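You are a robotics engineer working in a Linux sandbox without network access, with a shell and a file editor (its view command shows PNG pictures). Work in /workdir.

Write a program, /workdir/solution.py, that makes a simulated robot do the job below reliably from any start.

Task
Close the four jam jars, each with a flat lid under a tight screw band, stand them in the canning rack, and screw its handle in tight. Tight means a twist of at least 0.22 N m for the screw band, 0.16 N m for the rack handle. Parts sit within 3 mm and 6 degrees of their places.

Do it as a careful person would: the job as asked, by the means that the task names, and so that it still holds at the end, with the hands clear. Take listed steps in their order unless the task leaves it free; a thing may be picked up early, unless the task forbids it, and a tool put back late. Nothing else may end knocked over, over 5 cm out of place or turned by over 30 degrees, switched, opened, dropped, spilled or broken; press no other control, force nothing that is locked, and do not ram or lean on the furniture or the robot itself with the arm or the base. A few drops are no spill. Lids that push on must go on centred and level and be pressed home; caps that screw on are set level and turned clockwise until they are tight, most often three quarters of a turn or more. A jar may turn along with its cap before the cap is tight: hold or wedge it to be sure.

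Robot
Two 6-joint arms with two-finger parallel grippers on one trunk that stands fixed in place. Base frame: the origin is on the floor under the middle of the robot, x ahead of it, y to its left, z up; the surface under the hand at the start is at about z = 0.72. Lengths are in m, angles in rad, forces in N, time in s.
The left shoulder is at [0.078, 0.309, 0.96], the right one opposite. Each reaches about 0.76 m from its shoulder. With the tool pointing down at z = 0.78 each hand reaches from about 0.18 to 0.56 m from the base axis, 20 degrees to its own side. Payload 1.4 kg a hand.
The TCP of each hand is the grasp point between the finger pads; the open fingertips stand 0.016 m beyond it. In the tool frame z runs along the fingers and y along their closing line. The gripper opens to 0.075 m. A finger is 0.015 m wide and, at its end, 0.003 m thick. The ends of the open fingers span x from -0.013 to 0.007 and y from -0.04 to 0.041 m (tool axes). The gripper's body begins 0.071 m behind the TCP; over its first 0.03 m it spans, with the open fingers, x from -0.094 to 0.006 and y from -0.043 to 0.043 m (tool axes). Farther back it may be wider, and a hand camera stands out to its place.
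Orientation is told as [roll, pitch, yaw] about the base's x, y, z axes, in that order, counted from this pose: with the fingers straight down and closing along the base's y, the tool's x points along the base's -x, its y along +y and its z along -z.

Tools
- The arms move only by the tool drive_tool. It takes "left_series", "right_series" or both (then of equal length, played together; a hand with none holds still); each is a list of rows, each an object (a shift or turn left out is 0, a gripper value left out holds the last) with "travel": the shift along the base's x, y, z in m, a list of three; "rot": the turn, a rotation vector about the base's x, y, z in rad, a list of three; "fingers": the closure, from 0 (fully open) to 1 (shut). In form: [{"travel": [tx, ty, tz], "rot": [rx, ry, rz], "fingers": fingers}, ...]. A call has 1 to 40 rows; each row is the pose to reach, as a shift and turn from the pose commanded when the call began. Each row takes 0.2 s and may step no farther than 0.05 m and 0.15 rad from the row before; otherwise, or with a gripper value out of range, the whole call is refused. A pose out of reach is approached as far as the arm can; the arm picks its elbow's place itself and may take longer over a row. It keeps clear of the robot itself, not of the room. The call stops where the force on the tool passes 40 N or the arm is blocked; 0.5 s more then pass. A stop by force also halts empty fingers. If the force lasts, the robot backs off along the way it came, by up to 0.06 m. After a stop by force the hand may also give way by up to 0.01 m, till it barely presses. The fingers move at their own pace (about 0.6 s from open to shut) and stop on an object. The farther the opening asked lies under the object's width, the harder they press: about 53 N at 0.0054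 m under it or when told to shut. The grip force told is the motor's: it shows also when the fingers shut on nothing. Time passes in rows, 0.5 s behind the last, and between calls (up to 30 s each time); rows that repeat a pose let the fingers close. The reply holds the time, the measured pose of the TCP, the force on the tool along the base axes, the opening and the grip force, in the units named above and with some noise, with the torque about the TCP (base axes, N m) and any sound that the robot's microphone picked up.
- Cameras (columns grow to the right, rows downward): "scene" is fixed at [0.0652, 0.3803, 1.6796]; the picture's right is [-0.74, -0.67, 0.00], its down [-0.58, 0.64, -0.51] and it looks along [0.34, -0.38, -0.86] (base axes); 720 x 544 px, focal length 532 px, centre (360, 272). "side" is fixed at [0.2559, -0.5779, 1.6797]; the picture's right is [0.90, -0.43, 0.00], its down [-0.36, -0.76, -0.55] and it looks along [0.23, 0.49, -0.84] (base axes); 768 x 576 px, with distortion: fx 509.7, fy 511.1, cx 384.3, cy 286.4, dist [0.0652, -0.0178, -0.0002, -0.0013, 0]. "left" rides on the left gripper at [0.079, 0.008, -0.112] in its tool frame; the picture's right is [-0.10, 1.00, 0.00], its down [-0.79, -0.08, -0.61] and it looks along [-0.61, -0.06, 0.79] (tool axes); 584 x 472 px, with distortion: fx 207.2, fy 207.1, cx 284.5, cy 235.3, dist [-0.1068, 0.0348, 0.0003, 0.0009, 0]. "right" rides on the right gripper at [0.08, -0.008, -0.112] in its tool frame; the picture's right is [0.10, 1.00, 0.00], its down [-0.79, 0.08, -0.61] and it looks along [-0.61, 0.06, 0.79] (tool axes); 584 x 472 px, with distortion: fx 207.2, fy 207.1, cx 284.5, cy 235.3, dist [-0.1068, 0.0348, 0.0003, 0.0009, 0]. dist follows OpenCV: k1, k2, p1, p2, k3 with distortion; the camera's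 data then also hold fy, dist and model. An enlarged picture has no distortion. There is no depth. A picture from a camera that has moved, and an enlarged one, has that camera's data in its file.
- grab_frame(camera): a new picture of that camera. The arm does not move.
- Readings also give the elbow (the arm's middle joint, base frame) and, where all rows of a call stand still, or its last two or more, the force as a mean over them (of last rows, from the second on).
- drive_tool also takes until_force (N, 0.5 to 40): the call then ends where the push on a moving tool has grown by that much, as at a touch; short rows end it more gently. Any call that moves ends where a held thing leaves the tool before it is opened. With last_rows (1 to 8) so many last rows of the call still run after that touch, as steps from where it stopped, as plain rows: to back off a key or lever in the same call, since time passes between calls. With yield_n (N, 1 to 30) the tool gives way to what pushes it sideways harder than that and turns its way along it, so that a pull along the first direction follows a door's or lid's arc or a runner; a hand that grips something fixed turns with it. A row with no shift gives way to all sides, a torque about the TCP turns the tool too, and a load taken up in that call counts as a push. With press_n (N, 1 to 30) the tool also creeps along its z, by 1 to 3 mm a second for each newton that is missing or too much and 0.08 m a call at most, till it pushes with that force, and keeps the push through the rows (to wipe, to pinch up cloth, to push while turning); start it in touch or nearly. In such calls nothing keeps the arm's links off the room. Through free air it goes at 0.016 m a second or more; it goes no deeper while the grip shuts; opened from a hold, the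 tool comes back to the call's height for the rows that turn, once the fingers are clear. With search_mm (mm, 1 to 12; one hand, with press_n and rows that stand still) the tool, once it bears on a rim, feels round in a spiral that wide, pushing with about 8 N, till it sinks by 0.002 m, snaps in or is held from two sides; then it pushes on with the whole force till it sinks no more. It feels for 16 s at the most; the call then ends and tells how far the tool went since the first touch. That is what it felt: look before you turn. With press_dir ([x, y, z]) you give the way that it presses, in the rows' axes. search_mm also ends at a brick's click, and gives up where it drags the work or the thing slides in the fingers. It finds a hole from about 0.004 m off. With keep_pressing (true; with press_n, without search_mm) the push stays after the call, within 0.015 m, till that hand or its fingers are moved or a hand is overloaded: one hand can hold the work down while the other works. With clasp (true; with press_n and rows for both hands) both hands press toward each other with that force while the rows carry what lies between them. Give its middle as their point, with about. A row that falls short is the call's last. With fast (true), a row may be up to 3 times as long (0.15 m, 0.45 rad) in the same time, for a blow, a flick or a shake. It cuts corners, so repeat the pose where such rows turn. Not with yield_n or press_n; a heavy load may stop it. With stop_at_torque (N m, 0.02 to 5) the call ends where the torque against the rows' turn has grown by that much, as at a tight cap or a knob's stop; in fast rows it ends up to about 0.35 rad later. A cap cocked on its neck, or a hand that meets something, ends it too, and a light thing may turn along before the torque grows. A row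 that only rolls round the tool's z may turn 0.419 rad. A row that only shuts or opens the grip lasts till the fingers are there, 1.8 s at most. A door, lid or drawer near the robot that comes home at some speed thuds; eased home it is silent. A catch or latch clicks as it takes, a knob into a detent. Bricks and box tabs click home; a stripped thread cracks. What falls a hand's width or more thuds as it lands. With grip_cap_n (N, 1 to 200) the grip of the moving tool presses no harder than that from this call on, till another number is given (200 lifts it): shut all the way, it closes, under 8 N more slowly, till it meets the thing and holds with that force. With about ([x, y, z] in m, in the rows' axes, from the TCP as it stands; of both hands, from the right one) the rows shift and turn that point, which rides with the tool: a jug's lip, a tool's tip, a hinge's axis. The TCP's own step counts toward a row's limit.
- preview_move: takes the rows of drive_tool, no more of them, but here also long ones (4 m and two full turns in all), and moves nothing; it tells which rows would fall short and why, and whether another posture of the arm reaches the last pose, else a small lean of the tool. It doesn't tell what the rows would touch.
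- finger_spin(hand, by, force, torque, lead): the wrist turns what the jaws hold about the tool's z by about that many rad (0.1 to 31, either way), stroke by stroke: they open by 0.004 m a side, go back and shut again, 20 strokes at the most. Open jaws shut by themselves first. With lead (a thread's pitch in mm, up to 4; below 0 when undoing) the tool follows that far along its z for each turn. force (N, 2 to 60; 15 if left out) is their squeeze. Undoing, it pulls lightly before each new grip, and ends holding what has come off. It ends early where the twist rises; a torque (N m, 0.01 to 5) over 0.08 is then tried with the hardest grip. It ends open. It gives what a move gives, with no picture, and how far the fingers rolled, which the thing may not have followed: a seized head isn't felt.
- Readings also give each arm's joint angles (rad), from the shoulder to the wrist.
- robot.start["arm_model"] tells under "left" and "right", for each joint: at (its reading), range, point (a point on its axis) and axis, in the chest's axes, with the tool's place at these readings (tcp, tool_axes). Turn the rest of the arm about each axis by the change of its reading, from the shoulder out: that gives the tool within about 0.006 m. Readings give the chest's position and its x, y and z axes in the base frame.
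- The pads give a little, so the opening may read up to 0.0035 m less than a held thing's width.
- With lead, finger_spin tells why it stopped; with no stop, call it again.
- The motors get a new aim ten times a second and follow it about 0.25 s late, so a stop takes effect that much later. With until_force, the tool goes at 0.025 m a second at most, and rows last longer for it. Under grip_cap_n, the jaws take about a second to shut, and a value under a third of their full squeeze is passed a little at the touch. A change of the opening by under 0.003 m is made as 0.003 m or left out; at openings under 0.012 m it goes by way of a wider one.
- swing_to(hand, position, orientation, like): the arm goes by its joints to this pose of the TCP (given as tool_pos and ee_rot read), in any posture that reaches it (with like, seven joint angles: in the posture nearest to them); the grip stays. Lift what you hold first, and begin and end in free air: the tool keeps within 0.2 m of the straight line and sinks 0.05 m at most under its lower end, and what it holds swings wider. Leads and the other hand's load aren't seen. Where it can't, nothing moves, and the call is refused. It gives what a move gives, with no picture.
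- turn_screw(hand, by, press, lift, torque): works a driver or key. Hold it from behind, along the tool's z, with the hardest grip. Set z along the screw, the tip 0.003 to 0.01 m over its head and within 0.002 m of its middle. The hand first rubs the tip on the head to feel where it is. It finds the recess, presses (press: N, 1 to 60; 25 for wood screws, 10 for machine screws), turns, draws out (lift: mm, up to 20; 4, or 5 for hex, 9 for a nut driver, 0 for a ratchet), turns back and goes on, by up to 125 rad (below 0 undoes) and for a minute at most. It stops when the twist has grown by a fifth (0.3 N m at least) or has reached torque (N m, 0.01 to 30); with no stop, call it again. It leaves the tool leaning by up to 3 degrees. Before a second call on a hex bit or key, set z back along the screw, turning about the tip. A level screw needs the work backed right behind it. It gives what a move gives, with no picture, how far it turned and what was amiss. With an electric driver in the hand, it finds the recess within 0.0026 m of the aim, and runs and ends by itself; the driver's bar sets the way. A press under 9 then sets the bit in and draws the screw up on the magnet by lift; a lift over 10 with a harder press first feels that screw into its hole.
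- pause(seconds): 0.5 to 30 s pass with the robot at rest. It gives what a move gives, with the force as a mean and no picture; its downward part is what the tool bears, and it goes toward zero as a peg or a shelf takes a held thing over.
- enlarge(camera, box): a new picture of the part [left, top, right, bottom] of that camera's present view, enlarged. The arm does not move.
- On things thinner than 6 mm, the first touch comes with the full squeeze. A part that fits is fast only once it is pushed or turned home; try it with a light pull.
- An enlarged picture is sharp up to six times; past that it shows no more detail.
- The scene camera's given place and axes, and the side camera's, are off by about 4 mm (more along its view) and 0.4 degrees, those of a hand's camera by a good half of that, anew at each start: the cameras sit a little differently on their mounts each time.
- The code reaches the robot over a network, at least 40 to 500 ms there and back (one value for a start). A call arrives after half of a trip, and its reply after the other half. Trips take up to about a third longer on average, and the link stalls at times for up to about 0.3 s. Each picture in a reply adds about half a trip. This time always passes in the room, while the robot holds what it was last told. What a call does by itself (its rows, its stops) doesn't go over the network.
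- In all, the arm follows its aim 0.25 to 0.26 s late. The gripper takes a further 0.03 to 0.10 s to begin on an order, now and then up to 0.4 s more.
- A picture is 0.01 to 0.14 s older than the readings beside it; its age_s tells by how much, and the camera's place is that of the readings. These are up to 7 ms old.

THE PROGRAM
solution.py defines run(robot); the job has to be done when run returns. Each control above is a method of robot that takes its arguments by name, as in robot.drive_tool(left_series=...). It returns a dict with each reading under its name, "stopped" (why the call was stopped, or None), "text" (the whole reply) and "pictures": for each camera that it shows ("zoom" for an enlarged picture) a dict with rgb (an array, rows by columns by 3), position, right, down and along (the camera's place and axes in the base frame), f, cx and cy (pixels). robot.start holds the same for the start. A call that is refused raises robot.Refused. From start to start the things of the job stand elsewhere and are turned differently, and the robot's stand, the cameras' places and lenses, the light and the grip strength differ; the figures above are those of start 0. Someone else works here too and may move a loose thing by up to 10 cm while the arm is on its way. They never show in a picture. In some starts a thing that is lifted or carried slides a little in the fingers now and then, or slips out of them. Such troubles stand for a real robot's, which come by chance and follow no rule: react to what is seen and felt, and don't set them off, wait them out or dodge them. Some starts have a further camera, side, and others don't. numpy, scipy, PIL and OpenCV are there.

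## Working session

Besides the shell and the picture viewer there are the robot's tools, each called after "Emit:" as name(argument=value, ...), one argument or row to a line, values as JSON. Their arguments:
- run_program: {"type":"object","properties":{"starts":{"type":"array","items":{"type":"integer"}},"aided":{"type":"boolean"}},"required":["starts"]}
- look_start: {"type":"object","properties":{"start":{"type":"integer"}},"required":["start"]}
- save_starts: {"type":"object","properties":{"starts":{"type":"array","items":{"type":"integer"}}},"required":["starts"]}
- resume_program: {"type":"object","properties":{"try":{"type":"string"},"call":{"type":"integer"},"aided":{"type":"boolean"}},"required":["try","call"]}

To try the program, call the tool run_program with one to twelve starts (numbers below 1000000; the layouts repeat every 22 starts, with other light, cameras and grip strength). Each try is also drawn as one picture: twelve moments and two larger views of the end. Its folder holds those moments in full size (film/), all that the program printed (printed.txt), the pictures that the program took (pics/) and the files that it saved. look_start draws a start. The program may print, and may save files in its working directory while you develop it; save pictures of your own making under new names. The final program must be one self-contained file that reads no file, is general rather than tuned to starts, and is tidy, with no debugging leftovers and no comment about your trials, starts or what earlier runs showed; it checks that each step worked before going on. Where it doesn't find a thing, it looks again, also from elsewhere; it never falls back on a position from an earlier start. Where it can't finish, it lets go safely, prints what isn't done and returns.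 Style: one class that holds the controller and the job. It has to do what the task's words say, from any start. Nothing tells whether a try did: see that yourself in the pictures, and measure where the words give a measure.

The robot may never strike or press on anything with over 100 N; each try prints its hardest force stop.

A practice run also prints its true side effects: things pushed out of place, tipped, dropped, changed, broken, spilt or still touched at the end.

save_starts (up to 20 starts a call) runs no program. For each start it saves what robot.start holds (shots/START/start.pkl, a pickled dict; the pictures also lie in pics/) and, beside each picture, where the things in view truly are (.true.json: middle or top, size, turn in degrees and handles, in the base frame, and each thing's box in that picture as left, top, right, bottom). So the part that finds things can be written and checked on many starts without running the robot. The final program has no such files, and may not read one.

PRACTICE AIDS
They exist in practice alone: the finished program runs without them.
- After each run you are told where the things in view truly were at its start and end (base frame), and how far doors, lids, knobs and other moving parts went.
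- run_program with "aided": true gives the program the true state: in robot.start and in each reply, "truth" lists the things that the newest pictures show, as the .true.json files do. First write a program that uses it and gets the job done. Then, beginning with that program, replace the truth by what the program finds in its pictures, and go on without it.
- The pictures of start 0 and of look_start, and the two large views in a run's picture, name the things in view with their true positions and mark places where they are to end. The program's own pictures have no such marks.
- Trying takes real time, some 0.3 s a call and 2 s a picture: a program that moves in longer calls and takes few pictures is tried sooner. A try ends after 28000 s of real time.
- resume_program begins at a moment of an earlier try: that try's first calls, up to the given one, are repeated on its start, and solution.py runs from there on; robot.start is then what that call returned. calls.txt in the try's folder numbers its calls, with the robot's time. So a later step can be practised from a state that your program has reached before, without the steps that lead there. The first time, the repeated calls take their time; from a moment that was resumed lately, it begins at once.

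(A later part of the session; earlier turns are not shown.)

```bash
cd /workdir && cat src/e_world.py src/e_z_find.py
```

```text
# ---------------------------------------------------------------- the things

BODIES = {
    "jar": [(0.028, -0.033, 0.018), (0.0255, 0.018, 0.033)],
    "lid": [(0.025, -0.002, 0.002)],
    "band": [(0.0285, -0.007, 0.007)],
    "handle": [(0.008, -0.051, -0.033), (0.005, -0.033, 0.025), (0.016, 0.025, 0.051)],
    "pedestal": [(0.016, -0.011, -0.002)],
    "rack": [(0.098, -0.004, 0.0), (0.01, 0.0, 0.022)],
}
RINGS = 0.044 * np.array([(1, 1, 0), (-1, 1, 0), (-1, -1, 0), (1, -1, 0)])
LOOSE = ("jar", "band", "lid", "handle")
BARE, LIDDED, BANDED = range(3)
# how high over a jar's middle a lid lies, a band rests on its thread and a band is home
LID_SEAT, BAND_START, BAND_SEAT = 0.033, 0.036, 0.030
# how high over the rack's plate the handle's middle is when it rests on its thread, and when it is home
HANDLE_START, HANDLE_SEAT = 0.063, 0.059
# the shape that a thing is known by, and the least contrast that counts
MARKS = {"jar": (JAR, 0.3), "lid": (LID, 0.3), "band": (BAND, 0.5), "handle": (HANDLE, 0.3), "rack": (HOLES, 0.45)}


class Thing:
    """A part of the job: its kind and pose, and for a jar how far its closing has got."""

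    def __init__(self, kind, pose, stage=BARE):
        self.kind, self.pose = kind, pose
        self.stage, self.cap, self.screwed, self.tight = stage, LID_SEAT, 0.0, False

    @property
    def place(self):
        return self.pose[:3, 3]

    @property
    def axis(self):
        return self.pose[:3, 2]

    @property
    def upright(self):
        return self.axis[2] > 0.98

    @property
    def extent(self):
        return {"board": 0.2, "rack": 0.1}.get(self.kind, 0.055)

    @property
    def pinch(self):
        if self.stage == BANDED and self.upright:
            return PINCH["closed jar"]._replace(height=self.cap)
        if self.kind == "handle" and not self.upright:
            return PINCH["handle"]._replace(gap=0.044)
        if self.kind == "lid":
            free = self.place[2] - (BOARD_Z if self.place[2] > BOARD_Z - 0.002 else TABLE_Z)
            return PINCH["lid"]._replace(depth=float(np.clip(0.0165 - free, 0.0095, 0.0145)))
        return PINCH[self.kind]._replace(length=0.066 * (self.kind == "jar" and self.stage == BARE))

    @property
    def foot(self):
        """The middle of its lower end, in its own frame."""
        return BODIES[self.kind][0][1] * UP

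    def mark(self):
        """The shape to know it by, the least contrast that counts, and how far along its axis the shape sits."""
        if self.stage == BANDED and self.axis[2] < 0.8:
            return BANDED_JAR, 0.32, 0.0
        if self.kind == "handle" and self.upright:
            return HANDLE, 0.22, 0.0
        return (*MARKS[(self.kind, "lid", "band")[self.stage]], self.cap if self.stage else 0.0)

    def slack(self):
        """How far a look may correct its place and its axes, as it rests."""
        if self.kind == "rack":
            rise, lean, spin = 0.002, 1e-4, 0.05
        elif self.kind == "jar" and self.upright:
            rise, lean, spin = 0.003 if self.stage else 0.0004, 0.01 if self.stage == BANDED else 1e-4, 1e-4
        elif self.kind == "handle" and self.upright:
            rise, lean, spin = 0.0007, 0.01, 1e-4
        elif self.kind == "jar" and abs(self.axis[2]) < 0.02:
            rise, lean, spin = 0.0004, 1e-4, 0.08
        else:
            rise, lean, spin = 0.002, *[0.01 if self.upright else 0.05] * 2
        return np.array([0.005, 0.005, rise, lean, lean, spin])

    def match(self, places, turns, views, slack, width=0.003, tries=4, stay=0.0):
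        """The pose near one of these that fits the views best, and how plainly it shows: from 1 up it counts."""
        shape, least, height = self.mark()
        pose, score = search(shape, places + height * turns[:, :, 2], turns, views, slack, width, tries, stay * least)
        return shifted(pose, -height * pose[:3, 2]), score / least

    def follow(self, pose, views, slack, wider, stay):
        """Matches it near a pose and, unless it shows plainly there, also so many times farther off."""
        lever, best = PINCH["handle"].height * (self.kind == "handle"), None
        for spread, count, width in ((slack, 200, 0.002), (slack * wider, 1500, 0.003)):
            places, turns = scatter(shifted(pose, lever * pose[:3, 2]), spread, count)
            found = self.match(places - lever * turns[:, :, 2], turns, views, slack, width, stay=0 if best else stay)
            best = found if not best or found[1] > best[1] + 0.3 else best
            if best[1] > 1.5:
                break
        return best

    def either_way(self, pose, plainness, views, slack):
        """A jar's glass looks much the same end for end: gives the better of the two matches."""
        if self.mark()[0] not in (JAR, BANDED_JAR) or plainness > 2.1:
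            return pose, plainness
        other = self.match(*scatter(pose @ frame(np.zeros(3), DOWN), 1.4 * np.array(slack), 200), views, slack)
        return other if other[1] > plainness + 0.03 + 0.35 * pose[2, 2] else (pose, plainness)

    def locate(self, views):
        """Looks for it where it was and round about, and takes on its pose; tells how plainly it shows, or 0."""
        before, slack = self.pose, self.slack()
        pose, plainness = self.follow(before, views, slack, [5, 5, 1, 3, 3, 3], 10)
        pose, plainness = self.either_way(pose, plainness, views, slack)
        if plainness < 1:
            return 0.0
        if self.stage == BANDED and self.upright:
            band = carry(pose, self.cap * UP)
            self.cap = self.cap if self.tight else band[2] - before[2, 3]
            pose = frame(band - self.cap * UP, np.eye(3))
        if self.kind != "handle" and between(pose[:3, 2], UP) < 0.05:
            pose = frame(pose[:3, 3], align(pose[:3, 2], UP) @ pose[:3, :3])
        turn = pose[:3, :3] if self.kind == "rack" else align(before[:3, 2], pose[:3, 2]) @ before[:3, :3]
        self.pose = frame(pose[:3, 3], turn)
        return plainness

    def cylinders(self):
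        """(middle, radius, half height) of the cylinders that it fills, in its own frame."""
        solids = [((low + high) / 2 * UP, r, (high - low) / 2) for r, low, high in BODIES[self.kind]]
        if self.kind == "rack":
            solids += [(ring + 0.0155 * UP, 0.034, 0.0155) for ring in RINGS]
        if self.stage > BARE:
            solids.append((0.029 * UP, 0.0285 if self.stage > LIDDED else 0.025, 0.007))
        return solids

    def corners(self, margin=0.0):
        """Points on the rims of its cylinders, in its own frame."""
        ring = heading(np.arange(12) * np.pi / 6)
        return np.vstack([middle + (r + margin) * ring + end * (half + margin) * UP
                          for middle, r, half in self.cylinders() for end in (-1, 1)])

    def hulls(self):
        """The corners of the convex pieces that hide what lies behind it, in its own frame."""
        if self.kind != "band":
            return [self.corners(0.001)]
        wall = box((0.019, 0.0305), 0, (-0.008, 0.008)) @ rot(np.arange(13)[:, None] * np.pi / 6 * UP)
        return np.hstack([wall[:-1], wall[1:]])

    def distance(self, points):
        """How far points lie outside it."""
        local = (points - self.place) @ self.pose[:3, :3]
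        if self.kind == "board":
            return box_distance(np.maximum(local, local * [-1, -1, 1]) - BOARD_HALF)
        return np.min([box_distance(np.stack([np.linalg.norm((local - middle)[..., :2], axis=-1) - r,
                                              np.abs(local[..., 2] - middle[2]) - half], -1))
                       for middle, r, half in self.cylinders()], 0)


def box_distance(beyond):
    return np.linalg.norm(np.maximum(beyond, 0), axis=-1) + np.minimum(beyond.max(-1), 0)


def clearance(poses, balls, things, floor=TABLE_Z):
    """How far balls that ride on each pose stay from the table and from the things."""
    points = poses[:, None, :3, 3] + balls[:, :3] @ poses[:, :3, :3].transpose(0, 2, 1)
    least = (points[..., 2] - floor - balls[:, 3]).min(1)
    for thing in things:
        near = np.sum((points - thing.place) ** 2, -1) < (thing.extent + balls[:, 3] + 0.03) ** 2
        if near.any():
            free = np.full(near.shape, np.inf)
            free[near] = thing.distance(points[near])
            least = np.minimum(least, (free - balls[:, 3]).min(1))
    return least


# where on its axis a thing is pinched, how far beyond the TCP that is, its width, the opening, the squeeze,
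# how far the hand may be tilted from its axis, and its length if it can be taken end to end
Pinch = namedtuple("Pinch", "height depth width gap force tilt length", defaults=(0.0,))
PINCH = {"jar": Pinch(0.005, 0.005, 0.055, OPEN, 45, 2.8), "closed jar": Pinch(0.03, 0.009, 0.0555, OPEN, 200, 0.9),
         "lid": Pinch(0.0, 0.0095, 0.049, 0.068, 15, 0.8), "band": Pinch(0.0, 0.012, 0.0555, OPEN, 30, 0.8),
         "handle": Pinch(0.037, 0.005, 0.031, 0.056, 200, 2.4)}
# how a thing can rest on the table: the height of its middle and its tilt
RESTING = {"jar": [(0.033, 0.0), (0.028, np.pi / 2)], "lid": [(0.002, 0.0)], "band": [(0.007, 0.0)],
           "handle": [(0.0135, 1.47)]}
STEP = np.radians(7.5)
AROUND = STEP * np.arange(48)
TILTS = STEP * np.r_[-19.5:-17.9:0.25, -17:18, 18:19.6:0.25]


def grips(pinch, turns=None):
    """The hand's poses in a thing's frame: by tilt from its axis, and by the angle round it.

    Something flat is taken with the lower corners of the fingertips, and a jar from below by its lower end.
    """
    if turns is None:
        turns = hand_turn(AROUND, TILTS[np.abs(TILTS) <= pinch.tilt, None])
        if pinch.length:
            turns = np.vstack([turns, hand_turn(AROUND, np.pi / 2, [[np.pi / 2], [-np.pi / 2]])])
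    from_below = (turns[..., 2, 2:] > 0.72) * (pinch.length > 0)
    depth = np.where(from_below, 0.011, pinch.depth)
    corner = -0.004 * np.clip(turns[..., 2, :1] / 0.3, -1, 1) * (pinch.depth > 0.0125)
    point = (corner - 0.001) * [1, 0, 0] + depth * UP
    height = np.where(endwise(turns)[..., None], 0.0, pinch.height - 0.025 * from_below)
    return frame(height * UP - (turns @ point[..., None])[..., 0], turns)


def endwise(grip):
    """Tells whether a hand, given in a thing's frame, closes along the thing's axis."""
    return np.abs(grip[..., 2, 1]) > 0.7


def centred(grip):
    """A thing's pose in the hand once the fingers have closed on it."""
    axis = grip[:3, 2]
    square = unit(axis * ([0, 1, 0] if endwise(grip.T) else [1, 0, 1]))
    return frame(grip[:3, 3] * [1, 0, 1], align(axis, square) @ grip[:3, :3])


def spun(pose, angles):
    """A pose, turned about its own axis."""
    return pose @ frame(np.zeros(3), rot(np.asarray(angles)[..., None] * UP))


def way_out(poses):
    """The direction in which open fingers leave a thing: upward, but across their closing line."""
    closing = poses[..., :3, 1]
    return unit(UP - closing[..., 2:] * closing)


PECKS = np.vstack([np.zeros(3), 0.002 * heading(np.radians([0, 120, 240, 300, 60, 180])),
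                   0.0037 * heading(np.radians(np.arange(12) * 30))])
# the hand's model is so much larger than the hand
LEEWAY = 0.001
BAND_TURN, BAND_TWIST, HANDLE_PITCH, LAG = np.radians(540), 0.6, 0.001, 0.04


# ---------------------------------------------------------------- finding things

AREA, MARGIN, CELL = np.array([[0.22, -0.62], [0.8, 0.38]]), 0.08, 0.003
# a way to rest: the least and most height of the middle, the least and most tilt, and how unlikely it is
Rest = namedtuple("Rest", "low high least most odd", defaults=(0, 0, 0))
# how a thing is looked for: its kind and stage, how far along its axis its blob lies, the steps in colour that
# make the blob, as (inner radius, outer radius, cue), and its ways to rest
Form = namedtuple("Form", "kind stage height steps rests")
RING = [(0.014, 0.024, cue(light=-1.5)), (0.024, 0.036, STEEL), (0.012, 0.036, STEEL)]
DISC = [(0.016, 0.032, 1.2 * BRASS), (0.008, 0.032, 1.2 * BRASS)]
CAP = [(0.014, 0.025, BRASS), (0.024, 0.036, STEEL)]
RED, BALL = [(0.016, 0.044, cue(red=1.0, light=-0.35))], [(0.007, 0.024, KNOB)]
STANDING = [Rest(0.753, 0.753), Rest(0.769, 0.769)]
FALLEN = [Rest(0.7475, 0.7475, 1.57, 1.57, 0.1), Rest(0.7635, 0.7635, 1.57, 1.57, 0.1),
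          Rest(0.747, 0.77, 0.2, 1.9, 0.2), Rest(0.753, 0.757, np.pi, np.pi, 0.3)]
FORMS = [Form("jar", BANDED, 0.037, CAP, [Rest(0.75, 0.756), Rest(0.766, 0.772)]),
         Form("jar", BANDED, 0.0, RED, FALLEN), Form("jar", LIDDED, 0.035, DISC, STANDING),
         Form("jar", BARE, 0.0, RED, STANDING + FALLEN),
         Form("band", BARE, 0.007, RING, [Rest(0.727, 0.727), Rest(0.743, 0.743), Rest(0.73, 0.75, 0.1, 0.7, 0.15),
                                          Rest(0.785, 0.797, 0, 0.5, 0.15)]),
         Form("lid", BARE, 0.0, DISC, [Rest(0.722, 0.722), Rest(0.738, 0.738), Rest(0.747, 0.747),
                                       Rest(0.725, 0.749, 0, 0.6, 0.3), Rest(0.785, 0.79, 0, 0.2, 0.15)]),
         Form("handle", BARE, 0.038, BALL, [Rest(0.73, 0.752, 1.35, 1.55, 0.1), Rest(0.73, 0.752, 1.2, 1.85, 0.15),
                                            Rest(0.762, 0.785, 0.1, 0.9, 0.2)])]


def leads(form, view):
    """Places where the view shows a blob of this form, with their strengths."""
    x, y = np.meshgrid(*(np.arange(a - MARGIN, b + MARGIN, CELL) for a, b in AREA.T), indexing="ij")
    places = np.stack([x, y, form.rests[0].high + 0.004 + form.height * (not form.rests[0].most) + 0 * x], -1)
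    pixels = view.project(places)[0]
    across = view.pose[:3, :2].T if form.steps is RED or form.steps is BALL else np.eye(3)[:2]
    slopes = np.stack([view.project(places + 0.01 * way)[0] - pixels for way in across], -1) / 0.01
    strength = np.zeros(x.shape, np.float32)
    for inner, outer, colour in form.steps:
        level = np.where(view.clear, view.features @ colour[:4], np.nan).astype(np.float32)
        for way in heading(AROUND[::3])[:, :2]:
            step = slopes[..., 0] * way[0] + slopes[..., 1] * way[1]
            inside, outside = (view.read(level, pixels + r * step)[..., 0] for r in (inner, outer))
            strength += np.nan_to_num(np.clip(inside - outside, -0.3, 1)) / (16 * len(form.steps))
    strength = cv2.GaussianBlur(strength, (0, 0), form.steps[0][0] / CELL / (2 if form.steps is RED else 20))
    peaks = (strength > 0.3) & (strength >= cv2.dilate(strength, np.ones((13, 13))))
    return list(zip(strength[peaks], places[peaks]))


def resting_poses(form, rest, place, eye, spread):
    """Poses in one way of resting in which the blob of a form would be seen near a place.

    A lying jar's label may leave only the jam at its bottom in view.
    """
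    random, (low, high, least, most, _) = np.random.default_rng(0), rest
    count = (700 if 0 < most < np.pi else 150) * (3 if spread > 0.015 else 1)
    turns = rot(random.uniform(least, most, (count, 1)) * heading(random.uniform(0, 2 * np.pi, count)))
    labelled = spread > 0.015 and 0 < most < np.pi
    blob = turns[:, :, 2] * (form.height - labelled * random.uniform(0, 0.018, (count, 1)))
    sight = (place - eye) / (place - eye)[2]
    places = place + sight * (random.uniform(low, high, count) + blob[:, 2] - place[2])[:, None] - blob
    return places + random.uniform(-spread, spread, places.shape) * [1, 1, 0], turns


def best_views(views, place, count=3):
    """The views that show a place largest, each from another standpoint."""
    chosen, round_it = [], place + 0.02 * SIDES
    for view in sorted(views, key=lambda view: dist(view.eye, place) / view.f / unit(view.eye - place)[2]):
        if view.shows(view.project(round_it)[0]).sum() > 2 and all(dist(view.eye, v.eye) > 0.02 for v in chosen):
            chosen.append(view)
    return chosen[:count]


def unrest(thing, known):
    """How far a thing would hang in the air, lack something to lean on, or stick in the table or in what is known."""
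    corners = carry(thing.pose, thing.corners())
    gaps = np.sort([np.min(corners[:, 2]) - TABLE_Z, *(other.distance(corners).min() for other in known)])
    flattest, most = {"jar": (0.1, 0.003), "handle": (0.4, 0.015)}.get(thing.kind, (1, 0))
    lacking = min(gaps[1] - 0.004, most) if flattest < abs(thing.axis[2]) < 0.99 else 0
    return max(gaps[0] - (0.012 if thing.kind == "lid" else 0.004), -0.004 - gaps[0], lacking, 0)


def explain(form, views, known, place, eye, spread):
    """The thing of this form that best explains a blob, as (plainness, thing)."""
    options = []
    for rest in form.rests:
        places, turns = resting_poses(form, rest, place, eye, spread)
        thing = Thing(form.kind, frame(places[0], turns[0]), form.stage)
        lean, tilted = min(rest.most - rest.least, 0.05) + 1e-4, 0 < rest.most < np.pi
        slack = [0.007, 0.007, 0.0005 + (rest.high - rest.low) / 10, lean, lean, 0.1 if tilted else 1e-4]
        thing.pose, plainness = thing.match(places, turns, views, slack, 0.004, 4 if tilted else 1)
        if tilted:
            thing.pose, plainness = thing.either_way(thing.pose, plainness, views, slack)
        outside = dist(thing.place[:2], np.clip(thing.place[:2], *AREA))
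        options.append((plainness - rest.odd - 60 * unrest(thing, known) - 12 * outside, thing))
        if form.steps is RED and len(options) == 2 and max(options, key=first)[0] > 1.75:
            break
    return max(options, key=first)


def find(form, views, known, most):
    """What looks like this form at its most telling blobs, as (plainness, thing)."""
    found, tried = [], []
    spread = 0.018 if form.steps is RED else 0.5 * form.steps[0][0] + 0.003
    blobs = [(strength, place, view.eye) for view in views for strength, place in leads(form, view)]
    for _, place, eye in sorted(blobs, key=first, reverse=True):
        showing, sight = best_views(views, place), unit(place - eye)
        if len(found) == most or not showing or any(dist(np.cross(sight, at - place)) < near for at, near in tried):
            continue
        best = explain(form, showing, known, place, eye, spread)
        blob = carry(best[1].pose, form.height * UP)
        if best[0] > 0.6 and (best[0] < 1.5 or not best[1].upright):
            showing = best_views(views, blob) or showing
            again = explain(form, showing, known, blob, eye, 0.002 if best[0] > 1.2 else spread)
            best = max(best, again, key=first)
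        tried += [(place, 0.024), (carry(best[1].pose, form.height * UP), 0.024)] if best[0] > 1.2 else [(place, 0.015)]
        found.append(best)
    return found


def find_board(known, views):
    """A board's pose: the known one, unless another in its neighbourhood fits the views clearly better."""
    slack, guess = [0.03, 0.03, 1e-4, 1e-4, 1e-4, 0.2], frame(known[:3, 3], np.eye(3))
    top = board_outline(SIDES[:0], cue(grey=1.8, light=0.8))
    rough, _ = search(top, *scatter(guess, [0.11, 0.11, 0, 0, 0, 0.7], 3000), views, slack, 0.012, 6)
    options = []
    for view in best_views(views, rough[:3, 3]):
        outline = board_outline(SIDES[SIDES @ carry(inverse(rough), view.eye) > 0.2], cue(0, 0, 0.6, 0.3, 1.2))
        options += [search(outline, *scatter(rough, [0.02, 0.02, 0, 0, 0, 0.02], 600), [view], slack, 0.002),
                    (known, judge(outline, known, [view]) + 0.15)]
    return max(options, key=itemgetter(1), default=[known])[0]
```

```bash
cd /workdir && cat src/b_see.py src/c_shapes.py
```

```text
# ---------------------------------------------------------------- seeing

class View:
    """A distortion-free picture, its camera's pose and its colour features."""

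    def __init__(self, picture, pose=None):
        self.pose = camera_pose(picture) if pose is None else pose
        self.f, self.middle = picture["f"], np.array([picture["cx"], picture["cy"]])
        self.logs = np.log(cv2.GaussianBlur(picture["rgb"].astype(np.float32), (0, 0), 0.7) + 10)
        self.size = np.array(self.logs.shape[1::-1])
        r, g, b = np.moveaxis(self.logs, -1, 0)
        red, gold = (r - g) - 0.5 * (g - b), (g - b) - 1.5 * (r - g)
        red, gold = (np.maximum(a - np.clip(np.median(a[::8, ::8]), -0.3, 0.4), 0) for a in (red, gold))
        self.features = np.dstack([np.log1p(3 * red), gold, b - r, (r + g + b) / 3])
        self.clear = np.zeros(self.logs.shape[:2], np.uint8)
        self.clear[2:-2, 2:-2] = 1

    @property
    def eye(self):
        return self.pose[:3, 3]

    def project(self, points):
        """The pixel places and depths of points."""
        local = (points - self.eye) @ self.pose[:3, :3]
        depth = np.maximum(local[..., 2], 1e-3)
        return self.middle + self.f * local[..., :2] / depth[..., None], depth

    def shows(self, pixels):
        column, row = np.moveaxis(np.clip(pixels, 0, self.size - 1).astype(int), -1, 0)
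        return self.clear[row, column] > 0

    def cover(self, points):
        """Leaves out what lies behind the convex body with these corners."""
        pixels, depths = self.project(points)
        if depths.min() > 0.01:
            cv2.fillConvexPoly(self.clear, cv2.convexHull(np.clip(pixels, -20000, 20000).astype(np.int32)), 0)

    def without(self, hulls):
        """A copy that leaves out what lies behind these convex bodies."""
        view = copy(self)
        view.clear = self.clear.copy()
        for hull in hulls:
            view.cover(hull)
        return view

    def read(self, image, pixels):
        grid = (pixels - 0.5).astype(np.float32).reshape(-1, pixels.shape[-2], 2)
        values = cv2.remap(image, grid, None, cv2.INTER_LINEAR, borderMode=cv2.BORDER_REPLICATE)
        return values.reshape(pixels.shape[:-1] + (-1,))


def camera_pose(picture):
    axes = np.column_stack([picture["right"], picture["down"], picture["along"]])
    return frame(picture["position"], Rotation.from_matrix(axes).as_matrix())


def cue(red=0.0, gold=0.0, grey=0.0, light=0.0, any_step=0.0):
    """Weights that make the step in the features across an edge (inside less outside) about 1."""
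    return np.array([red, gold, grey, light, any_step])


def sharpness(inside, outside):
    """How unlike two colours are, from 0 to 1."""
    step = np.linalg.norm(inside - outside, axis=-1)
    return step / (step + 0.25)


class Shape:
    """A round part: the outline of a stack of cylinders and the circles on their faces.

    cylinders: (radius, bottom, top, cue); circles: (radius, height, cue, weight);
    glass: cylinders that hide nothing, as (radius, bottom, top, cue, weight);
    jam: how much of its contrast is lost where it shows no red jam.
    """

    enough = 0.7

    def __init__(self, cylinders, circles=(), glass=(), jam=0.0, pitch=0.004):
        self.solids, self.jam = np.array([c[:3] for c in cylinders]), jam
        rows = []
        for r, low, high, colour, weight in [(*c, 1.0) for c in cylinders if c[3] is not None] + list(glass):
            rows += [(r, h, a, 0, 1, (low + high) / 2, weight, *colour)
                     for h in (low, high) for a in self.spread(r, pitch)]
            count = int((high - low) / pitch)
            rows += [(r, h, 0, side, 1, h, weight, *colour) for side in (-1, 1)
                     for h in low + (np.arange(count) + 0.5) * (high - low) / max(count, 1)]
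        for r, h, colour, weight in circles:
            rows += [(r, h, a, 0, 0, h, weight, *colour) for a in self.spread(r, pitch)]
        rows = np.array(rows)
        self.r, self.h, self.angle, self.side, self.outline, self.core, self.weight = rows.T[:7]
        self.cues = rows[:, 7:]

    @staticmethod
    def spread(radius, pitch):
        count = max(8, int(2 * np.pi * radius / pitch))
        return (np.arange(count) + 0.5) * 2 * np.pi / count

    def edges(self, places, turns, eye):
        """For each pose: edge points, their outward directions across the line of sight, weights."""
        axis = turns[:, :, 2]
        height = np.sum((eye - places) * axis, -1, keepdims=True)
        radial = eye - places - height * axis
        reach = np.linalg.norm(radial, axis=-1, keepdims=True) + 1e-9
        near = unit(radial + 1e-9 * turns[:, :, 0])
        angle = self.angle + self.side * np.arccos(np.minimum(self.r / reach, 1))
        cos, sin = np.cos(angle), np.sin(angle)
        local = np.stack([self.r * cos, self.r * sin, self.h + 0 * cos], -1)
        sight = np.stack([reach, 0 * reach, height], -1) - local
        along = np.where(self.side[:, None] == 0, np.stack([-sin, cos, 0 * cos], -1), UP)
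        out = unit(np.cross(sight, along))
        out *= np.sign(np.sum(out * (local - self.core[:, None] * UP), -1, keepdims=True))
        weight = self.weight * ((self.side == 0) | (reach > self.r)) * ~self.hidden(local, sight)
        weight = weight * np.linalg.norm(np.cross(unit(sight), along), axis=-1)
        axes = np.stack([near, np.cross(axis, near), axis], 1)
        return places[:, None] + local @ axes, out @ axes, weight

    def hidden(self, local, sight):
        hidden = np.zeros(local.shape[:-1], bool)
        rise = np.where(np.abs(sight[..., 2]) < 1e-9, 1e-9, sight[..., 2])
        flat, run = local[..., :2], sight[..., :2]
        nearest = -np.sum(flat * run, -1) / (np.sum(run * run, -1) + 1e-12)
        for r, low, high in self.solids:
            a, b = (low + 1e-4 - local[..., 2]) / rise, (high - 1e-4 - local[..., 2]) / rise
            start, end = np.minimum(a, b), np.maximum(a, b)
            start = np.where(self.outline > 0, start, np.maximum(start, 0))
            gap = np.linalg.norm(flat + run * np.clip(nearest, start, end)[..., None], axis=-1)
            hidden |= (start < end) & (gap < r - 5e-5)
        return hidden


class Pattern:
    """Edges that are fixed on a thing, given as outlines with the direction of their outside."""

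    jam = 0.0

    def __init__(self, starts, ends, outs, colour, count=1, enough=0.7):
        starts, ends, self.enough = np.array(starts), np.array(ends), enough
        shares = (np.arange(count) + 0.5)[:, None, None] / count
        self.points = (starts + shares * (ends - starts)).reshape(-1, 3)
        self.alongs, self.outs = np.tile(ends - starts, (count, 1)), np.tile(outs, (count, 1))
        self.cues = np.tile(colour, (len(self.points), 1))

    def edges(self, places, turns, eye):
        axes = turns.transpose(0, 2, 1)
        points = places[:, None] + self.points @ axes
        out = unit(np.cross(eye - points, self.alongs @ axes))
        out *= np.sign(np.sum(out * (self.outs @ axes), -1, keepdims=True))
        return points, out, np.ones(points.shape[:2])


def contrast(shape, places, turns, view, width):
    """How plainly the edges of each pose show (up to 1), and which share of them is in view."""
    points, out, weight = shape.edges(places, turns, view.eye)
    inner, outer = view.project(points - width * out)[0], view.project(points + width * out)[0]
    step = np.sum((view.read(view.features, inner) - view.read(view.features, outer)) * shape.cues[:, :4], -1)
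    if shape.cues[:, 4].any():
        along = (outer - inner)[..., ::-1] * [0.5, -0.5]
        samples = [view.read(view.logs, pixels) for pixels in (inner, outer, inner - along, inner + along)]
        step += shape.cues[:, 4] * (sharpness(*samples[:2]) - sharpness(*samples[2:]))
    seen = weight * view.shows(inner) * view.shows(outer)
    total = seen.sum(-1) + 1e-9
    score = np.sum(seen * np.clip(step, -0.5, 1), -1) / total
    if shape.jam:
        pixels = view.project(places[:, None] + FILLING @ turns.transpose(0, 2, 1))[0]
        red = np.clip((view.read(view.features, pixels)[..., :2] - [0.3, 0.15]) / [0.3, 0.1], 0, 1) @ [1, -3]
        shown = view.shows(pixels)
        score *= np.clip((np.sum(red * shown, -1) + 0.5) / (0.2 * shown.sum(-1) + 0.5), 1 - shape.jam, 1)
    return score, total / np.maximum(weight.sum(-1), 20)


def edge_equations(shape, pose, view, width):
    """Normal equations for the shift and turn that bring the shape's edges onto those seen."""
    points, out, weight = (a[0] for a in shape.edges(pose[None, :3, 3], pose[None, :3, :3], view.eye))
    keep = weight >= min(weight.max(), 1e-9)
    points, out, weight, cues = points[keep], out[keep], weight[keep], shape.cues[keep]
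    width = max(width, 2.5 * dist(pose[:3, 3], view.eye) / view.f)
    offsets = np.linspace(-1.6, 1.6, 17) * width
    pixels = view.project(points[:, None] + offsets[:, None] * out[:, None])[0]
    level = np.sum(view.read(view.features, pixels) * cues[:, None, :4], -1)
    logs = view.read(view.logs, pixels)
    colours = np.exp(logs)
    drop = np.maximum(level[:, :-2] - level[:, 2:] + cues[:, 4:] * sharpness(logs[:, :-2], logs[:, 2:]), 0)
    drop *= np.exp(-0.5 * (offsets[1:-1] / width) ** 2)
    mass = drop * np.linalg.norm(colours[:, :-2] - colours[:, 2:], axis=-1) + 1e-9
    mass /= mass.sum(1, keepdims=True)
    miss = mass @ offsets[1:-1]
    spread = mass @ offsets[1:-1] ** 2 - miss ** 2
    weight = weight * view.shows(pixels).all(1) * np.clip(2.5 * drop.max(1), 0, 1) ** 2
    weight = weight / (1 + (miss / (0.5 * width)) ** 2) / (spread + (0.3 * width) ** 2)
    rows = np.hstack([out, np.cross(points - pose[:3, 3], out)])
    return rows.T @ (weight[:, None] * rows), rows.T @ (weight * miss)


def fit(shape, pose, views, prior, slack, widths=(0.003, 0.002, 0.001, 0.0005)):
    """Draws a pose onto the edges in the views; slack is how far it may stray from the prior."""
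    stiffness = np.diag(1 / np.square(slack))
    for width in np.repeat(widths, 3):
        normal = stiffness.copy()
        pull = stiffness @ np.r_[prior[:3, 3] - pose[:3, 3], rotvec(prior[:3, :3] @ pose[:3, :3].T)]
        for view in views:
            A, b = edge_equations(shape, pose, view, width)
            normal, pull = normal + A, pull + b
        step = np.linalg.solve(normal, pull)
        pose = frame(pose[:3, 3] + step[:3], rot(step[3:]) @ pose[:3, :3])
    return pose


def judge(shape, pose, views):
    """The contrast of one pose, as a mean over the views by how much of it each shows.

    As cameras disagree a little, each of several views may shift the pose by a few millimetres.
    """
    found = []
    for view in views:
        own = fit(shape, pose, [view], pose, [0.0004] * 3 + [1e-3] * 3, (0.002, 0.0007)) if len(views) > 1 else pose
        width = max(0.001, 1.5 * dist(pose[:3, 3], view.eye) / view.f)
        found.append(contrast(shape, own[None, :3, 3], own[None, :3, :3], view, width))
    score, share = np.array(found)[..., 0].T
    return float(score @ share / max(share.sum(), shape.enough))


def scatter(pose, slack, count):
    """Poses drawn at random round one."""
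    noise = np.random.default_rng(count).uniform(-1, 1, (count, 6)) * slack
    noise[0] = 0
    return pose[:3, 3] + noise[:, :3], rot(noise[:, 3:]) @ pose[:3, :3]


def search(shape, places, turns, views, slack, width=0.003, tries=4, stay=0.0):
    """Refines the most promising of many poses; gives the best one and its contrast.

    With stay, the first pose is expected: each metre away from it counts as so much less contrast.
    """
    scores = np.where(np.arange(len(places)), 0, stay)
    for view in views:
        score, share = contrast(shape, places, turns, view, width)
        scores = scores + score * np.minimum(1, share / shape.enough)
    starts = [frame(places[i], turns[i]) for i in np.argsort(-scores)[:tries]]
    poses = [fit(shape, start, views, start, slack, np.geomspace(width, 0.0005, 4)) for start in starts]
    found = [(pose, judge(shape, pose, views)) for pose in poses]
    return max(found, key=lambda item: item[1] - stay * dist(item[0][:3, 3], places[0]))


JAM, BRASS, STEEL = cue(red=1.0, gold=1.5, light=-0.7, any_step=0.8), cue(gold=1.8), cue(grey=2.5)
HOLE, KNOB, EDGE = cue(grey=-0.8, light=-0.6), cue(grey=1.4, light=-0.45), cue(any_step=1.0)
METAL, OPENING, BLACK = 0.6 * STEEL + EDGE, 0.5 * HOLE + EDGE, cue(grey=0.7, light=-0.7) + EDGE / 2
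JAM_BODY = [(0.0256, -0.027, 0.0148, JAM), (0.0235, 0.0148, 0.0172, None), (0.0214, 0.0172, 0.025, JAM)]
GLASS = (0.0277, -0.031, 0.0155, cue(red=0.4, light=-0.6) + EDGE, 0.4)
FILLING = 0.02 * heading(2.4 * np.arange(40)) + np.linspace(-0.023, 0.012, 40)[:, None] * UP
JAR = Shape(JAM_BODY, [(0.0256, -0.027, 2 * EDGE, 1.0), (0.0215, 0.025, cue(red=0.6) + 1.6 * EDGE, 1.5),
                       (0.024, 0.033, 2.5 * EDGE, 1.0)], [GLASS], jam=1.0)
BANDED_JAR = Shape([*JAM_BODY, (0.028, 0.023, 0.037, METAL + EDGE / 2)],
                   [(0.028, 0.023, STEEL / 2 + 2 * EDGE, 1.0), (0.0209, 0.037, OPENING + EDGE, 2.0)], [GLASS], jam=0.3)
LID = Shape([(0.02465, 0.0, 0.0007, None)], [(0.0206, 0.002, EDGE, 0.7), (0.01905, 0.0007, EDGE, 0.7)],
            [(0.02465, 0.0007, 0.002, BRASS + 0.7 * EDGE, 1.0)], pitch=0.003)
BAND = Shape([(0.0275, -0.007, 0.007, None)], [(0.02666, 0.007, METAL, 0.7), (0.0209, 0.007, OPENING, 1.0)],
             pitch=0.003)
HANDLE = Shape([(0.0077, -0.051, -0.036, METAL), (0.0038, -0.036, 0.025, METAL), (0.0149, 0.029, 0.045, BLACK),
                (0.011, 0.045, 0.051, BLACK)], pitch=0.003)
PLATE = Shape([(0.098, -0.004, 0.0, STEEL)], pitch=0.012)
HOLE_PLACES = np.vstack([r * heading(np.arange(n) * 2 * np.pi / n)
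                         for r, n in ((0.026, 8), (0.046, 16), (0.066, 20), (0.085, 28))])
HOLE_RIM = np.tile(heading(np.arange(6) * np.pi / 3), (len(HOLE_PLACES), 1))
HOLE_EDGES = np.repeat(HOLE_PLACES, 6, 0) + 0.003 * HOLE_RIM
HOLES = Pattern(HOLE_EDGES - 1e-4 * np.cross(UP, HOLE_RIM), HOLE_EDGES + 1e-4 * np.cross(UP, HOLE_RIM),
                HOLE_RIM, cue(light=-0.9), enough=0.15)
BOARD_HALF, SIDES = np.array([0.14, 0.135, 0.008]), heading(np.arange(4) * np.pi / 2)


def board_outline(near_sides, colour):
    """The edges of a board's top, and the lower edges of those sides that face the camera."""
    outs = np.vstack([SIDES, near_sides])
    middles = outs + np.where(np.arange(len(outs)) < 4, 1, -1)[:, None] * UP
    return Pattern(*((middles + 0.9 * end * np.cross(UP, outs)) * BOARD_HALF for end in (-1, 1)), outs, colour, 12)


def finger_outline(gap):
    """The edges of both fingertips as the hand's own camera sees them, in the tool's frame."""
    line = np.array([(-17.5, 0, 3), (-4, 0, 15), (6, 0, 15), (6, 2.5, 15), (6, 4.7, 3), (6, 7, -10)]) / 1000
    line[:, 1] += gap / 2
    outs = np.array([(0, -1, 0), (0, -1, 0), (0, 0, 1), (0, 1, 0), (0, 1, 0)])
    starts, ends, outs = (np.vstack([a, a * [1, -1, 1]]) for a in (line[:-1], line[1:], outs))
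    return Pattern(starts, ends, outs, KNOB, count=8)


def fit_rack(views, guess, shift, turn, yaw):
    """The rack's pose near a guess: first by its plate's rim, then by the pattern of its holes."""
    slack = np.array([shift, shift, shift, turn, turn, 1e-4])
    pose, _ = search(PLATE, *scatter(guess, slack, 800), views, slack, width=0.008, tries=2)
    fine = [0.002, 0.002, 0.001, 0.01, 0.01, yaw]
    return search(HOLES, *scatter(pose, fine, 300), views, slack + [0, 0, 0, 0, 0, 0.05], tries=2)
```

```bash
cd /workdir && cat mock.py ex/base.py ex/go.py; cat ex/e40.py
```

```text
# kinematic stand-in for the robot: catches crashes and refused calls; no pictures
import sys,numpy as np,importlib,dev
import solution as S
class Refused(Exception): pass
class Mock:
    Refused=Refused; mock=True
    def __init__(s,n):
        s.start=dev.start(n); s.T={}
        for k in (n,n%22,n%22+22):
            if k<40:
                for t in dev.truth(k):
                    if not any(o['name']==t['name'] and S.dist(o['centre'],t['centre'])<.02 for o in s.T.values()): s.T[len(s.T)]=t
        s.arm={h:S.Arm(h,d) for h,d in(('left',1),('right',-1))}; s.P={}; s.gap={}; s.held={}; s.clock=0; s.n=0
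        for h,a in s.arm.items(): a.read(s.start); s.P[h]=a.forward(a.joints); s.gap[h]=.075
    def bend(s,h):
        f=sys._getframe(2)
        while f and 'bends' not in f.f_locals: f=f.f_back
        return f.f_locals['bends'][-1] if f else s.b.get(h,0)
    b={}
    def true(s,h): a=s.arm[h]; return a.pose_at(a.backward(s.P[h]))
    def reply(s,stopped=None):
        r=dict(stopped=stopped,text='',clock=s.clock,pictures={}); s.n+=1
        for h,P in s.P.items():
            r.update({h+'_joint angles':np.insert(S.Arm(h,1 if h=='left' else -1).backward(P),2,0),h+'_tool_pos':P[:3,3],h+'_ee_rot':S.Rotation.from_matrix(P[:3,:3]@S.DOWN).as_euler('xyz'),h+'_finger_gap':s.gap[h],h+'_ft_force':[0.,0,0],h+'_ft_torque':[0.,0,0],h+'_gripper_force':0})
        return r
    def drive_tool(s,left_series=None,right_series=None,**o):
        for h,rows in(('left',left_series),('right',right_series)):
            if not rows: continue
            assert 1<=len(rows)<=40; P0=s.P[h]; prev=P0; a=s.arm[h]; q=a.backward(P0); s.cmd=getattr(s,'cmd',{}); C0=s.cmd.get(h,P0); prev=C0
            for r in rows:
                C=S.frame(C0[:3,3]+r.get('travel',0),S.rot(r.get('rot',[0.,0,0]))@C0[:3,:3])
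                if S.dist(C[:3,3],prev[:3,3])>.05 or S.dist(S.rotvec(C[:3,:3]@prev[:3,:3].T))>.15: raise Refused('step')
                prev=C; c=a.backward(C)
                if a.room(c)<0: print('OUT OF REACH',c.round(2))
                c=c-s.bend(h); q=np.clip(q,c-S.JOINT_DRAG,c+S.JOINT_DRAG); s.P[h]=a.forward(q); s.clock+=.2
                if 'fingers' in r: s.gap[h]=.075*(1-r['fingers']) or s.width
            s.b={**s.b,h:(lambda: s.bend(h))()}; s.cmd[h]=C; s.clock+=.5
        return s.reply()
    def pause(s,seconds): return s.reply()
    def grab_frame(s,camera): return dict(s.reply(),truth=[dict(t,centre=list(t['centre'])) for t in s.T.values()])
    def enlarge(s,camera,box):
        p=dict(s.start['pictures'][camera]); return dict(pictures={'zoom':p})
from solution import *
class M(Canner):
    def T(s): return s.robot.grab_frame('scene')['truth']
    def conv(s,t):
        k='board' if 'board' in t['name'] else 'rack' if 'canning' in t['name'] else [k for k in LOOSE if k in t['name']][0]
        p=np.array(t['centre'],float); y=np.radians(t['yaw'])
        if k=='board': p[2]=.728; y+=np.pi/2
        if k=='rack': p[2]=RACK_Z
        for (x0,y0),b in {(.708,-.469):185,(.575,-.563):220,(.714,.245):5,(.757,-.403):-2,(.631,-.427):43,(.543,-.515):-78,(.732,.141):8,(.613,-.533):-95,(.536,-.419):-25,(.72,-.319):0,(.767,-.405):-2}.items():
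            if dist(p[:2],(x0,y0))<.004: y=np.radians(b+90)
        p[0]+=s.DX
        return Thing(k,frame(p,rot(y*UP) if t['tilt']<2 else rot(np.radians(t['tilt'])*heading(np.float64(y)))))
    def prepare(s):
        s.things=[s.conv(t) for t in s.T()]; s.rack=s.parts('rack')[0]
        for t in s.things:
            if t.kind in LOOSE and t.axis[2]<.999 and (t.kind=='band' or s.edge):
                b=min(s.parts('board'),key=lambda b:dist(b.place,t.place)); d=unit((t.place-b.place)*[1,1,0]); t.pose=frame(t.place,rot(between(t.axis,UP)*np.cross(UP,d)))
        for a in s.arms: a.ready=True
    edge=False; DX=float(__import__("os").environ.get("DX",0))
    def survey(s):
        for l in s.parts('lid')*(not s.parts('pedestal')): s.things.append(Thing('pedestal',l.pose))
        for b in s.parts('board'): s.glance(min(s.arms,key=lambda a:dist(a.shoulder,b.place)),b.place)
    def look(s,*a,**k): pass
    def sight(s,th,arm):
        if th.kind in('lid','band'):
            for j in s.parts('jar'):
                if dist(j.place[:2],th.place[:2])<.01 and th.place[2]>.78: th.pose=frame(j.place+(.033 if th.kind=='lid' else .036)*UP,np.eye(3))
        if th.screwed>BAND_TURN: th.cap=BAND_SEAT
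    def check_grip(s,arm): pass
    def strain(s,*a): super().strain(*a); return 1
    def gauge(s,arm):
        L=Thing.locate; F=Thing.follow; Thing.locate=lambda *a: True; Thing.follow=lambda t,p,*a:(p,2); s.look_at=lambda *a: type('V',(),dict(pose=np.eye(4)))(); t=s.travel; s.eyes=[]
        s.travel=lambda a,p,*k:(s.eyes.append((p@a.eye)[:3,3]-carry(arm.pose@arm.grip,arm.held.foot)),t(a,p,*k))
        super().gauge(arm); s.travel=t; Thing.locate=L; Thing.follow=F
        print(arm.name,'gauge',[(round(np.degrees(np.arctan2(e[1],e[0]))),round(np.degrees(np.arcsin(unit(e)[2]))),round(dist(e),2)) for e in s.eyes[:-1]],end=' ')
    def turn(s,arm,*a,**o):
        super().turn(arm,*a,**o); s.h=getattr(s,'h',0)+(arm.held.kind=='handle'); arm.held.kind=='handle' and s.h==1 and print('stroke %.0f'%np.degrees(a[1]),end=' '); return s.h>1
    def grasp(s,arm,th,hand):
        e=endwise(inverse(th.pose)@hand); s.robot.width=th.pinch.length if e else th.pinch.width; super().grasp(arm,th,hand)
        if s.V: print(arm.name[0],th.kind+'END'*int(e),th.place.round(2),'lean%.0f'%np.degrees(between(hand[:3,2],-UP)),end='; ')
    def tighten(s,*a): s.robot.width=.055; super().tighten(*a)
    V=False
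if __name__=='__main__':
    import os,time; os.chdir('/workdir'); M.V='v' in sys.argv; M.edge='e' in sys.argv
    for n in [a for a in sys.argv[1:] if a.isdigit()]: t0=time.time(); m=Mock(int(n)); c=M(m); print('== mock',n,c.work(),'calls',m.n,'clock',round(m.clock),'cpu %d'%(time.time()-t0),flush=True)


import pickle, time, traceback
_match = Thing.match
def _m(self, *a, **k):
    r = _match(self, *a, **k); Thing.last = max(getattr(Thing, 'last', 0), r[1]); return r
Thing.match = _m
def mm(v): return ' '.join('%.1f' % x for x in np.asarray(v)*1e3)
class X(Canner):
    """The real program, with a log of what it sees beside the truth."""
    def __init__(self, robot):
        self.log, self.data, self.shots, self.f, self.notes = [], [], [], open('log.txt', 'w'), []
        super().__init__(Counter(robot))
    off = np.zeros(3)
    def say(self, *a): print(self.robot.calls, *a, file=self.f, flush=True)
    def note(self, s): self.say('!!', s); self.notes.append('%d %s' % (self.robot.calls, s))
    def call(self, control, **a):
        r = super().call(control, **a); self.clock = r['clock']
        self.log.append((control, {k: v[-1] if 'series' in k else v for k, v in a.items()}, r['stopped'], r['text'], [(x.joints.copy(), x.pose, x.force, x.torque, x.gap, x.command) for x in self.arms], self.robot.calls))
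        if r['stopped']: self.say('   stop', r['stopped'][:70])
        return r
    def look(self, source, place, size, bare=False):
        v = super().look(source, place, size, bare)
        if v: self.shots.append(dict(index=self.robot.zooms-1, call=self.robot.calls, pose=v.pose, name=getattr(source, 'name', source), hulls=[h for a in self.arms for h in a.hulls()[:3 if a is source else None]]))
        return v
    def tr(self, kind, place):
        k = 'canning' if kind == 'rack' else kind; T = [t for t in self.robot.seen if 'size' in t and k in t['name'] and ('board' in t['name']) == (k == 'board')]
        return min(T, key=lambda t: dist(t['centre'], place)) if T else None
    def versus(self, th, pose):
        t = self.tr(th.kind, pose[:3, 3])
        if not t: return '?'
        d = pose[:3, 3]-t['centre']-self.off; s = 'err ' + mm(d[:2] if th.kind in ('rack', 'board') else d)
        if t['tilt'] or pose[2, 2] < .9995: s += ' tilt %.0f/%d' % (np.degrees(between(pose[:3, 2], UP)), t['tilt'])
        for k in ('lid', 'band')[:th.stage] if th.kind == 'jar' else ('jar',) if th.kind in ('lid', 'band') else ('rack',) if th.kind == 'handle' else ():
            o = self.tr(k, t['centre'])
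            if o and dist(o['centre'], t['centre']) < .08: s += ' | %s %s' % (k, mm(np.subtract(o['centre'], t['centre']))) + ' t%d' % o['tilt']*(o['tilt'] > 0)
        return s
    def record(self, tag, th, arm, guess):
        others = [(o.kind, o.stage, self.pose_of(o)) for o in self.things if o is not th]
        self.data.append(dict(tag=tag, kind=th and th.kind, stage=th and th.stage, views=self.shots, tool=arm and arm.pose, gap=arm and arm.gap, held=arm and arm.held and (arm.held.kind, arm.grip), guess=guess, found=th and self.pose_of(th), cap=th and th.cap, others=others, T=self.robot.seen, call=self.robot.calls))
    def fresh(self): self.shots, self.robot.seen, Thing.last = [], [], 0
    def sight(self, th, arm):
        self.fresh(); g = th.pose
        try: super().sight(th, arm)
        finally: self.record('sight', th, arm, g); self.say('   sight', th.kind, th.stage or '', '%.1f' % Thing.last, 'v%d' % len(self.shots), 'moved', mm(th.place-g[:3, 3]), 'cap %.1f' % (th.cap*1e3)*(th.stage == 2), self.versus(th, th.pose))
    def check_grip(self, arm):
        self.fresh(); g = arm.grip; th = arm.held
        try: super().check_grip(arm)
        finally: self.record('held', th, arm, arm.pose @ g); self.say('   grip', th.kind, th.stage or '', '%.1f' % Thing.last, 'slid', mm((arm.grip-g)[:3, 3]), '%.1fdeg' % np.degrees(between(g[:3, 2], arm.grip[:3, 2])), self.versus(th, arm.pose @ arm.grip))
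    def survey(self):
        self.fresh(); t0 = time.process_time(); old = list(self.things); super().survey(); self.record('survey', None, None, None)
        self.say('survey', len(self.shots), 'views %ds' % (time.process_time()-t0), 'missing', [self.missing(k) for k in LOOSE])
        off = self.off[:2]
        for th in self.things:
            t = self.tr(th.kind, th.place)
            if th.kind != 'pedestal' and th.kind != 'board' and th not in old and len(old) > 3 or th.kind not in ('board', 'pedestal') and t and dist(t['centre'][:2]+off, th.place[:2]) > .008: self.say('   ', 'new' if th not in old else 'old', th.kind, th.stage or '', th.place.round(3), self.versus(th, self.pose_of(th)))
    def prepare(self):
        self.fresh(); super().prepare(); self.say('prepared', self.versus(self.rack, self.rack.pose), [(len(a.sightings), a.calibrate().max().round(1)) for a in self.arms]); t = self.tr('rack', self.rack.place); self.off = (self.rack.place-t['centre'])*[1, 1, 0] if t else self.off
    def strain(self, arm, twist):
        P = arm.pose; T = super().strain(arm, twist); o = self.other(arm); ax = (arm.pose @ arm.grip)[:3, 2]
        self.say('   strain %.0fdeg %.2f %.2f' % (np.degrees(rotvec(arm.pose[:3, :3] @ P[:3, :3].T) @ ax), T, o.torque @ ax)); return T
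    def lag(self, arm, q):
        r = Canner.lag(arm, q); self.lags.append('%.1f' % np.degrees(r)); return r
    def turn(self, arm, seat, by, *a):
        P = arm.pose; self.lags = []; r = super().turn(arm, seat, by, *a); self.say('   turn %.0f' % np.degrees(by), r, 'tilt %.0f' % np.degrees(between(P[:3, 2], -UP)), ' '.join(self.lags), 'T %.2f' % arm.torque[2]); return r
    def gauge(self, arm):
        self.fresh(); g = arm.grip; th = arm.held
        try: super().gauge(arm)
        finally:
            self.record('gauge', th, arm, arm.pose @ g); H, R, P = self.tr('handle', arm.place), self.tr('rack', arm.place), arm.pose @ arm.grip
            self.say('   gauge v%d' % len(self.shots), 'foot moved', mm(carry(P, th.foot)-carry(arm.pose @ g, th.foot)), 'tilt %.1f/%s' % (np.degrees(between(P[:3, 2], UP)), H and H['tilt']), 'relerr', H and R and mm(P[:3, 3]-self.rack.place*[1, 1, 0]-H['centre']+np.multiply(R['centre'], [1, 1, 0])))
    def settle(self, arm, pose, point, within):
        n = self.robot.calls; r = super().settle(arm, pose, point, within); self.settles.append((self.robot.calls-n, r, within[0], arm.load))
        if self.robot.calls-n > 5 or r > .003: self.say('   settle', self.robot.calls-n, '%.1f' % (r*1e3), arm.place.round(2))
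        return r
    settles = []
    def thread(self, arm, jar):
        n = self.robot.calls
        try: super().thread(arm, jar)
        finally: self.say('   thread %d calls' % (self.robot.calls-n), mm((arm.pose @ arm.grip)[:3, 3]-jar.place))
    def grasp(self, arm, th, hand):
        try: super().grasp(arm, th, hand)
        finally: self.say('   grasp', arm.name, th.kind, th.place.round(3), 'gap %.1f' % (arm.gap*1e3), 'lean %.0f' % np.degrees(between(hand[:3, 2], -UP)), 'to axis %.0f' % np.degrees(np.arctan2(*-(inverse(hand) @ th.pose)[[0, 2], 2])))
    def insert(self, arm, goal, rise, sink, *a):
        n = len(self.log)
        try: return super().insert(arm, goal, rise, sink, *a)
        finally: self.say('   insert', mm([((e[4][self.arms.index(arm)][1] @ arm.grip)[2, 3]-goal[2, 3]) for e in self.log[n:]]))
    def next_step(self):
        self.checkpoint(); self.say('step', self.clock, [(j.stage+j.tight) for j in self.parts('jar')])
        try: super().next_step()
        except Trouble as e: self.note('%s @%s' % (str(e)[:50], '/'.join(f.name for f in traceback.extract_tb(e.__traceback__)[2:] if f.name not in ('move', 'glide'))[:60])); raise
    def save(self):
        pickle.dump(dict(log=self.log, settles=self.settles), open('state.pkl', 'wb')); pickle.dump(self.data, open('data.pkl', 'wb'))
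    def checkpoint(self, name=None):
        pickle.dump(dict(calls=self.robot.calls, arms=[{**a.__dict__, 'pinch': a.pinch and tuple(a.pinch), 'held': a.held and self.things.index(a.held)} for a in self.arms], scene=self.scene, off=self.off,
            things=[t.__dict__ for t in self.things], cameras={k: {**c, 'rgb': np.zeros(c['rgb'].shape[:2]+(0,))} for k, c in self.cameras.items()}), open('ck_%s.pkl' % (name or '%04d' % self.robot.calls), 'wb'))
    def restore(self, path):
        d = pickle.load(open(path, 'rb')); self.cameras = d['cameras']; self.off = d.get('off', self.off); self.scene = d['scene'] if 'scene' in d else d['fixed']['scene'] @ camera_pose(self.cameras['scene']); self.things = [Thing(None, None) for t in d['things']]; self.robot.calls = d['calls']; self.clock = 0
        for t, v in zip(self.things, d['things']):
            t.__dict__.update(v)
            if t.stage == 3: t.stage, t.tight, t.cap = BANDED, True, BAND_SEAT
        self.rack = self.parts('rack')[0]; self.arms = [Arm('left', 1), Arm('right', -1)]
        for a, v in zip(self.arms, d['arms']):
            a.__dict__.update(v); a.pinch = a.pinch and Pinch(*a.pinch); a.held = None if a.held is None else self.things[a.held]; a.ready = True
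    def go(self):
        import io, contextlib
        try:
            with contextlib.redirect_stdout(io.StringIO()) as out: left = self.work()
            print('LEFT', left, 'calls', self.robot.calls, 'cpu %d' % time.process_time(), 'troubles', out.getvalue().count('\n'), '; '.join(n.split('@')[0] for n in self.notes[:6]))
        finally: self.save()

class Counter:
    def __init__(s, robot): s.r = robot; s.calls = s.zooms = 0; s.seen = []; s.start = robot.start if 'left' in robot.start.get('pictures', {}) else pickle.load(open('/workdir/shots/0/start.pkl', 'rb')); s.Refused = robot.Refused
    def __getattr__(s, k):
        def f(**a):
            r = getattr(s.r, k)(**a); s.calls += 1; s.zooms += k == 'enlarge'
            if k == 'enlarge': s.seen = [t for t in s.seen if t not in r.get('truth', [])]+r.get('truth', [])
            return r
        return f

def run(robot): X(robot).go()

def run(robot):
    s = X(robot); arm = s.arms[1]; np.set_printoptions(precision=3, suppress=True, linewidth=200)
    Arm.trim = lambda *a: None; Arm.rebase = lambda *a: None
    def show(tag): print(tag, s.clock, 'cmd-q', arm.command-arm.joints, 'q', arm.joints)
    def swing(q, text=False):
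        P = arm.forward(q); t0 = s.clock
        try:
            r = s.call('swing_to', hand=arm.name, position=P[:3, 3].tolist(), orientation=Rotation.from_matrix(P[:3, :3] @ DOWN).as_euler('xyz').tolist(), like=np.insert(q, 2, 0).tolist())
            arm.command = q
            if text: print(r['text'][:900])
        except s.robot.Refused as e: print('refused', e)
        show('swing')
    q0 = np.array([0.56, 0.6, 1.3, 1.1, 1.4, -1.3]); s.move(arm, [q0]); show('start'); swing(arm.command, True); swing(arm.command)
    for cycle in range(2):
        for k in range(3):
            for j in range(1, 14): s.move(arm, [q0+[0, 0, 0, 0, 0.02*j, 0.235*j]], 0.8)
            show('fwd'); s.move(arm, [q0]); show('back')
        swing(arm.command)
    for k in range(3):
        s.move(arm, [q0+[0, 0, 0, 0, 0.26, 3.05]], 0.8); show('fwd1'); s.move(arm, [q0]); show('back')
    swing(arm.command)
    for d in (0.1, -0.1, 0.03, -0.03, 0.01, -0.01): swing(q0+d); swing(q0)
    swing(np.array([0.4, 1.1, 0.7, 1.2, 1.7, 1.5])); swing(np.array([0.4, 1.1, 0.7, 0.5, 1.7, 1.9]), True)
```

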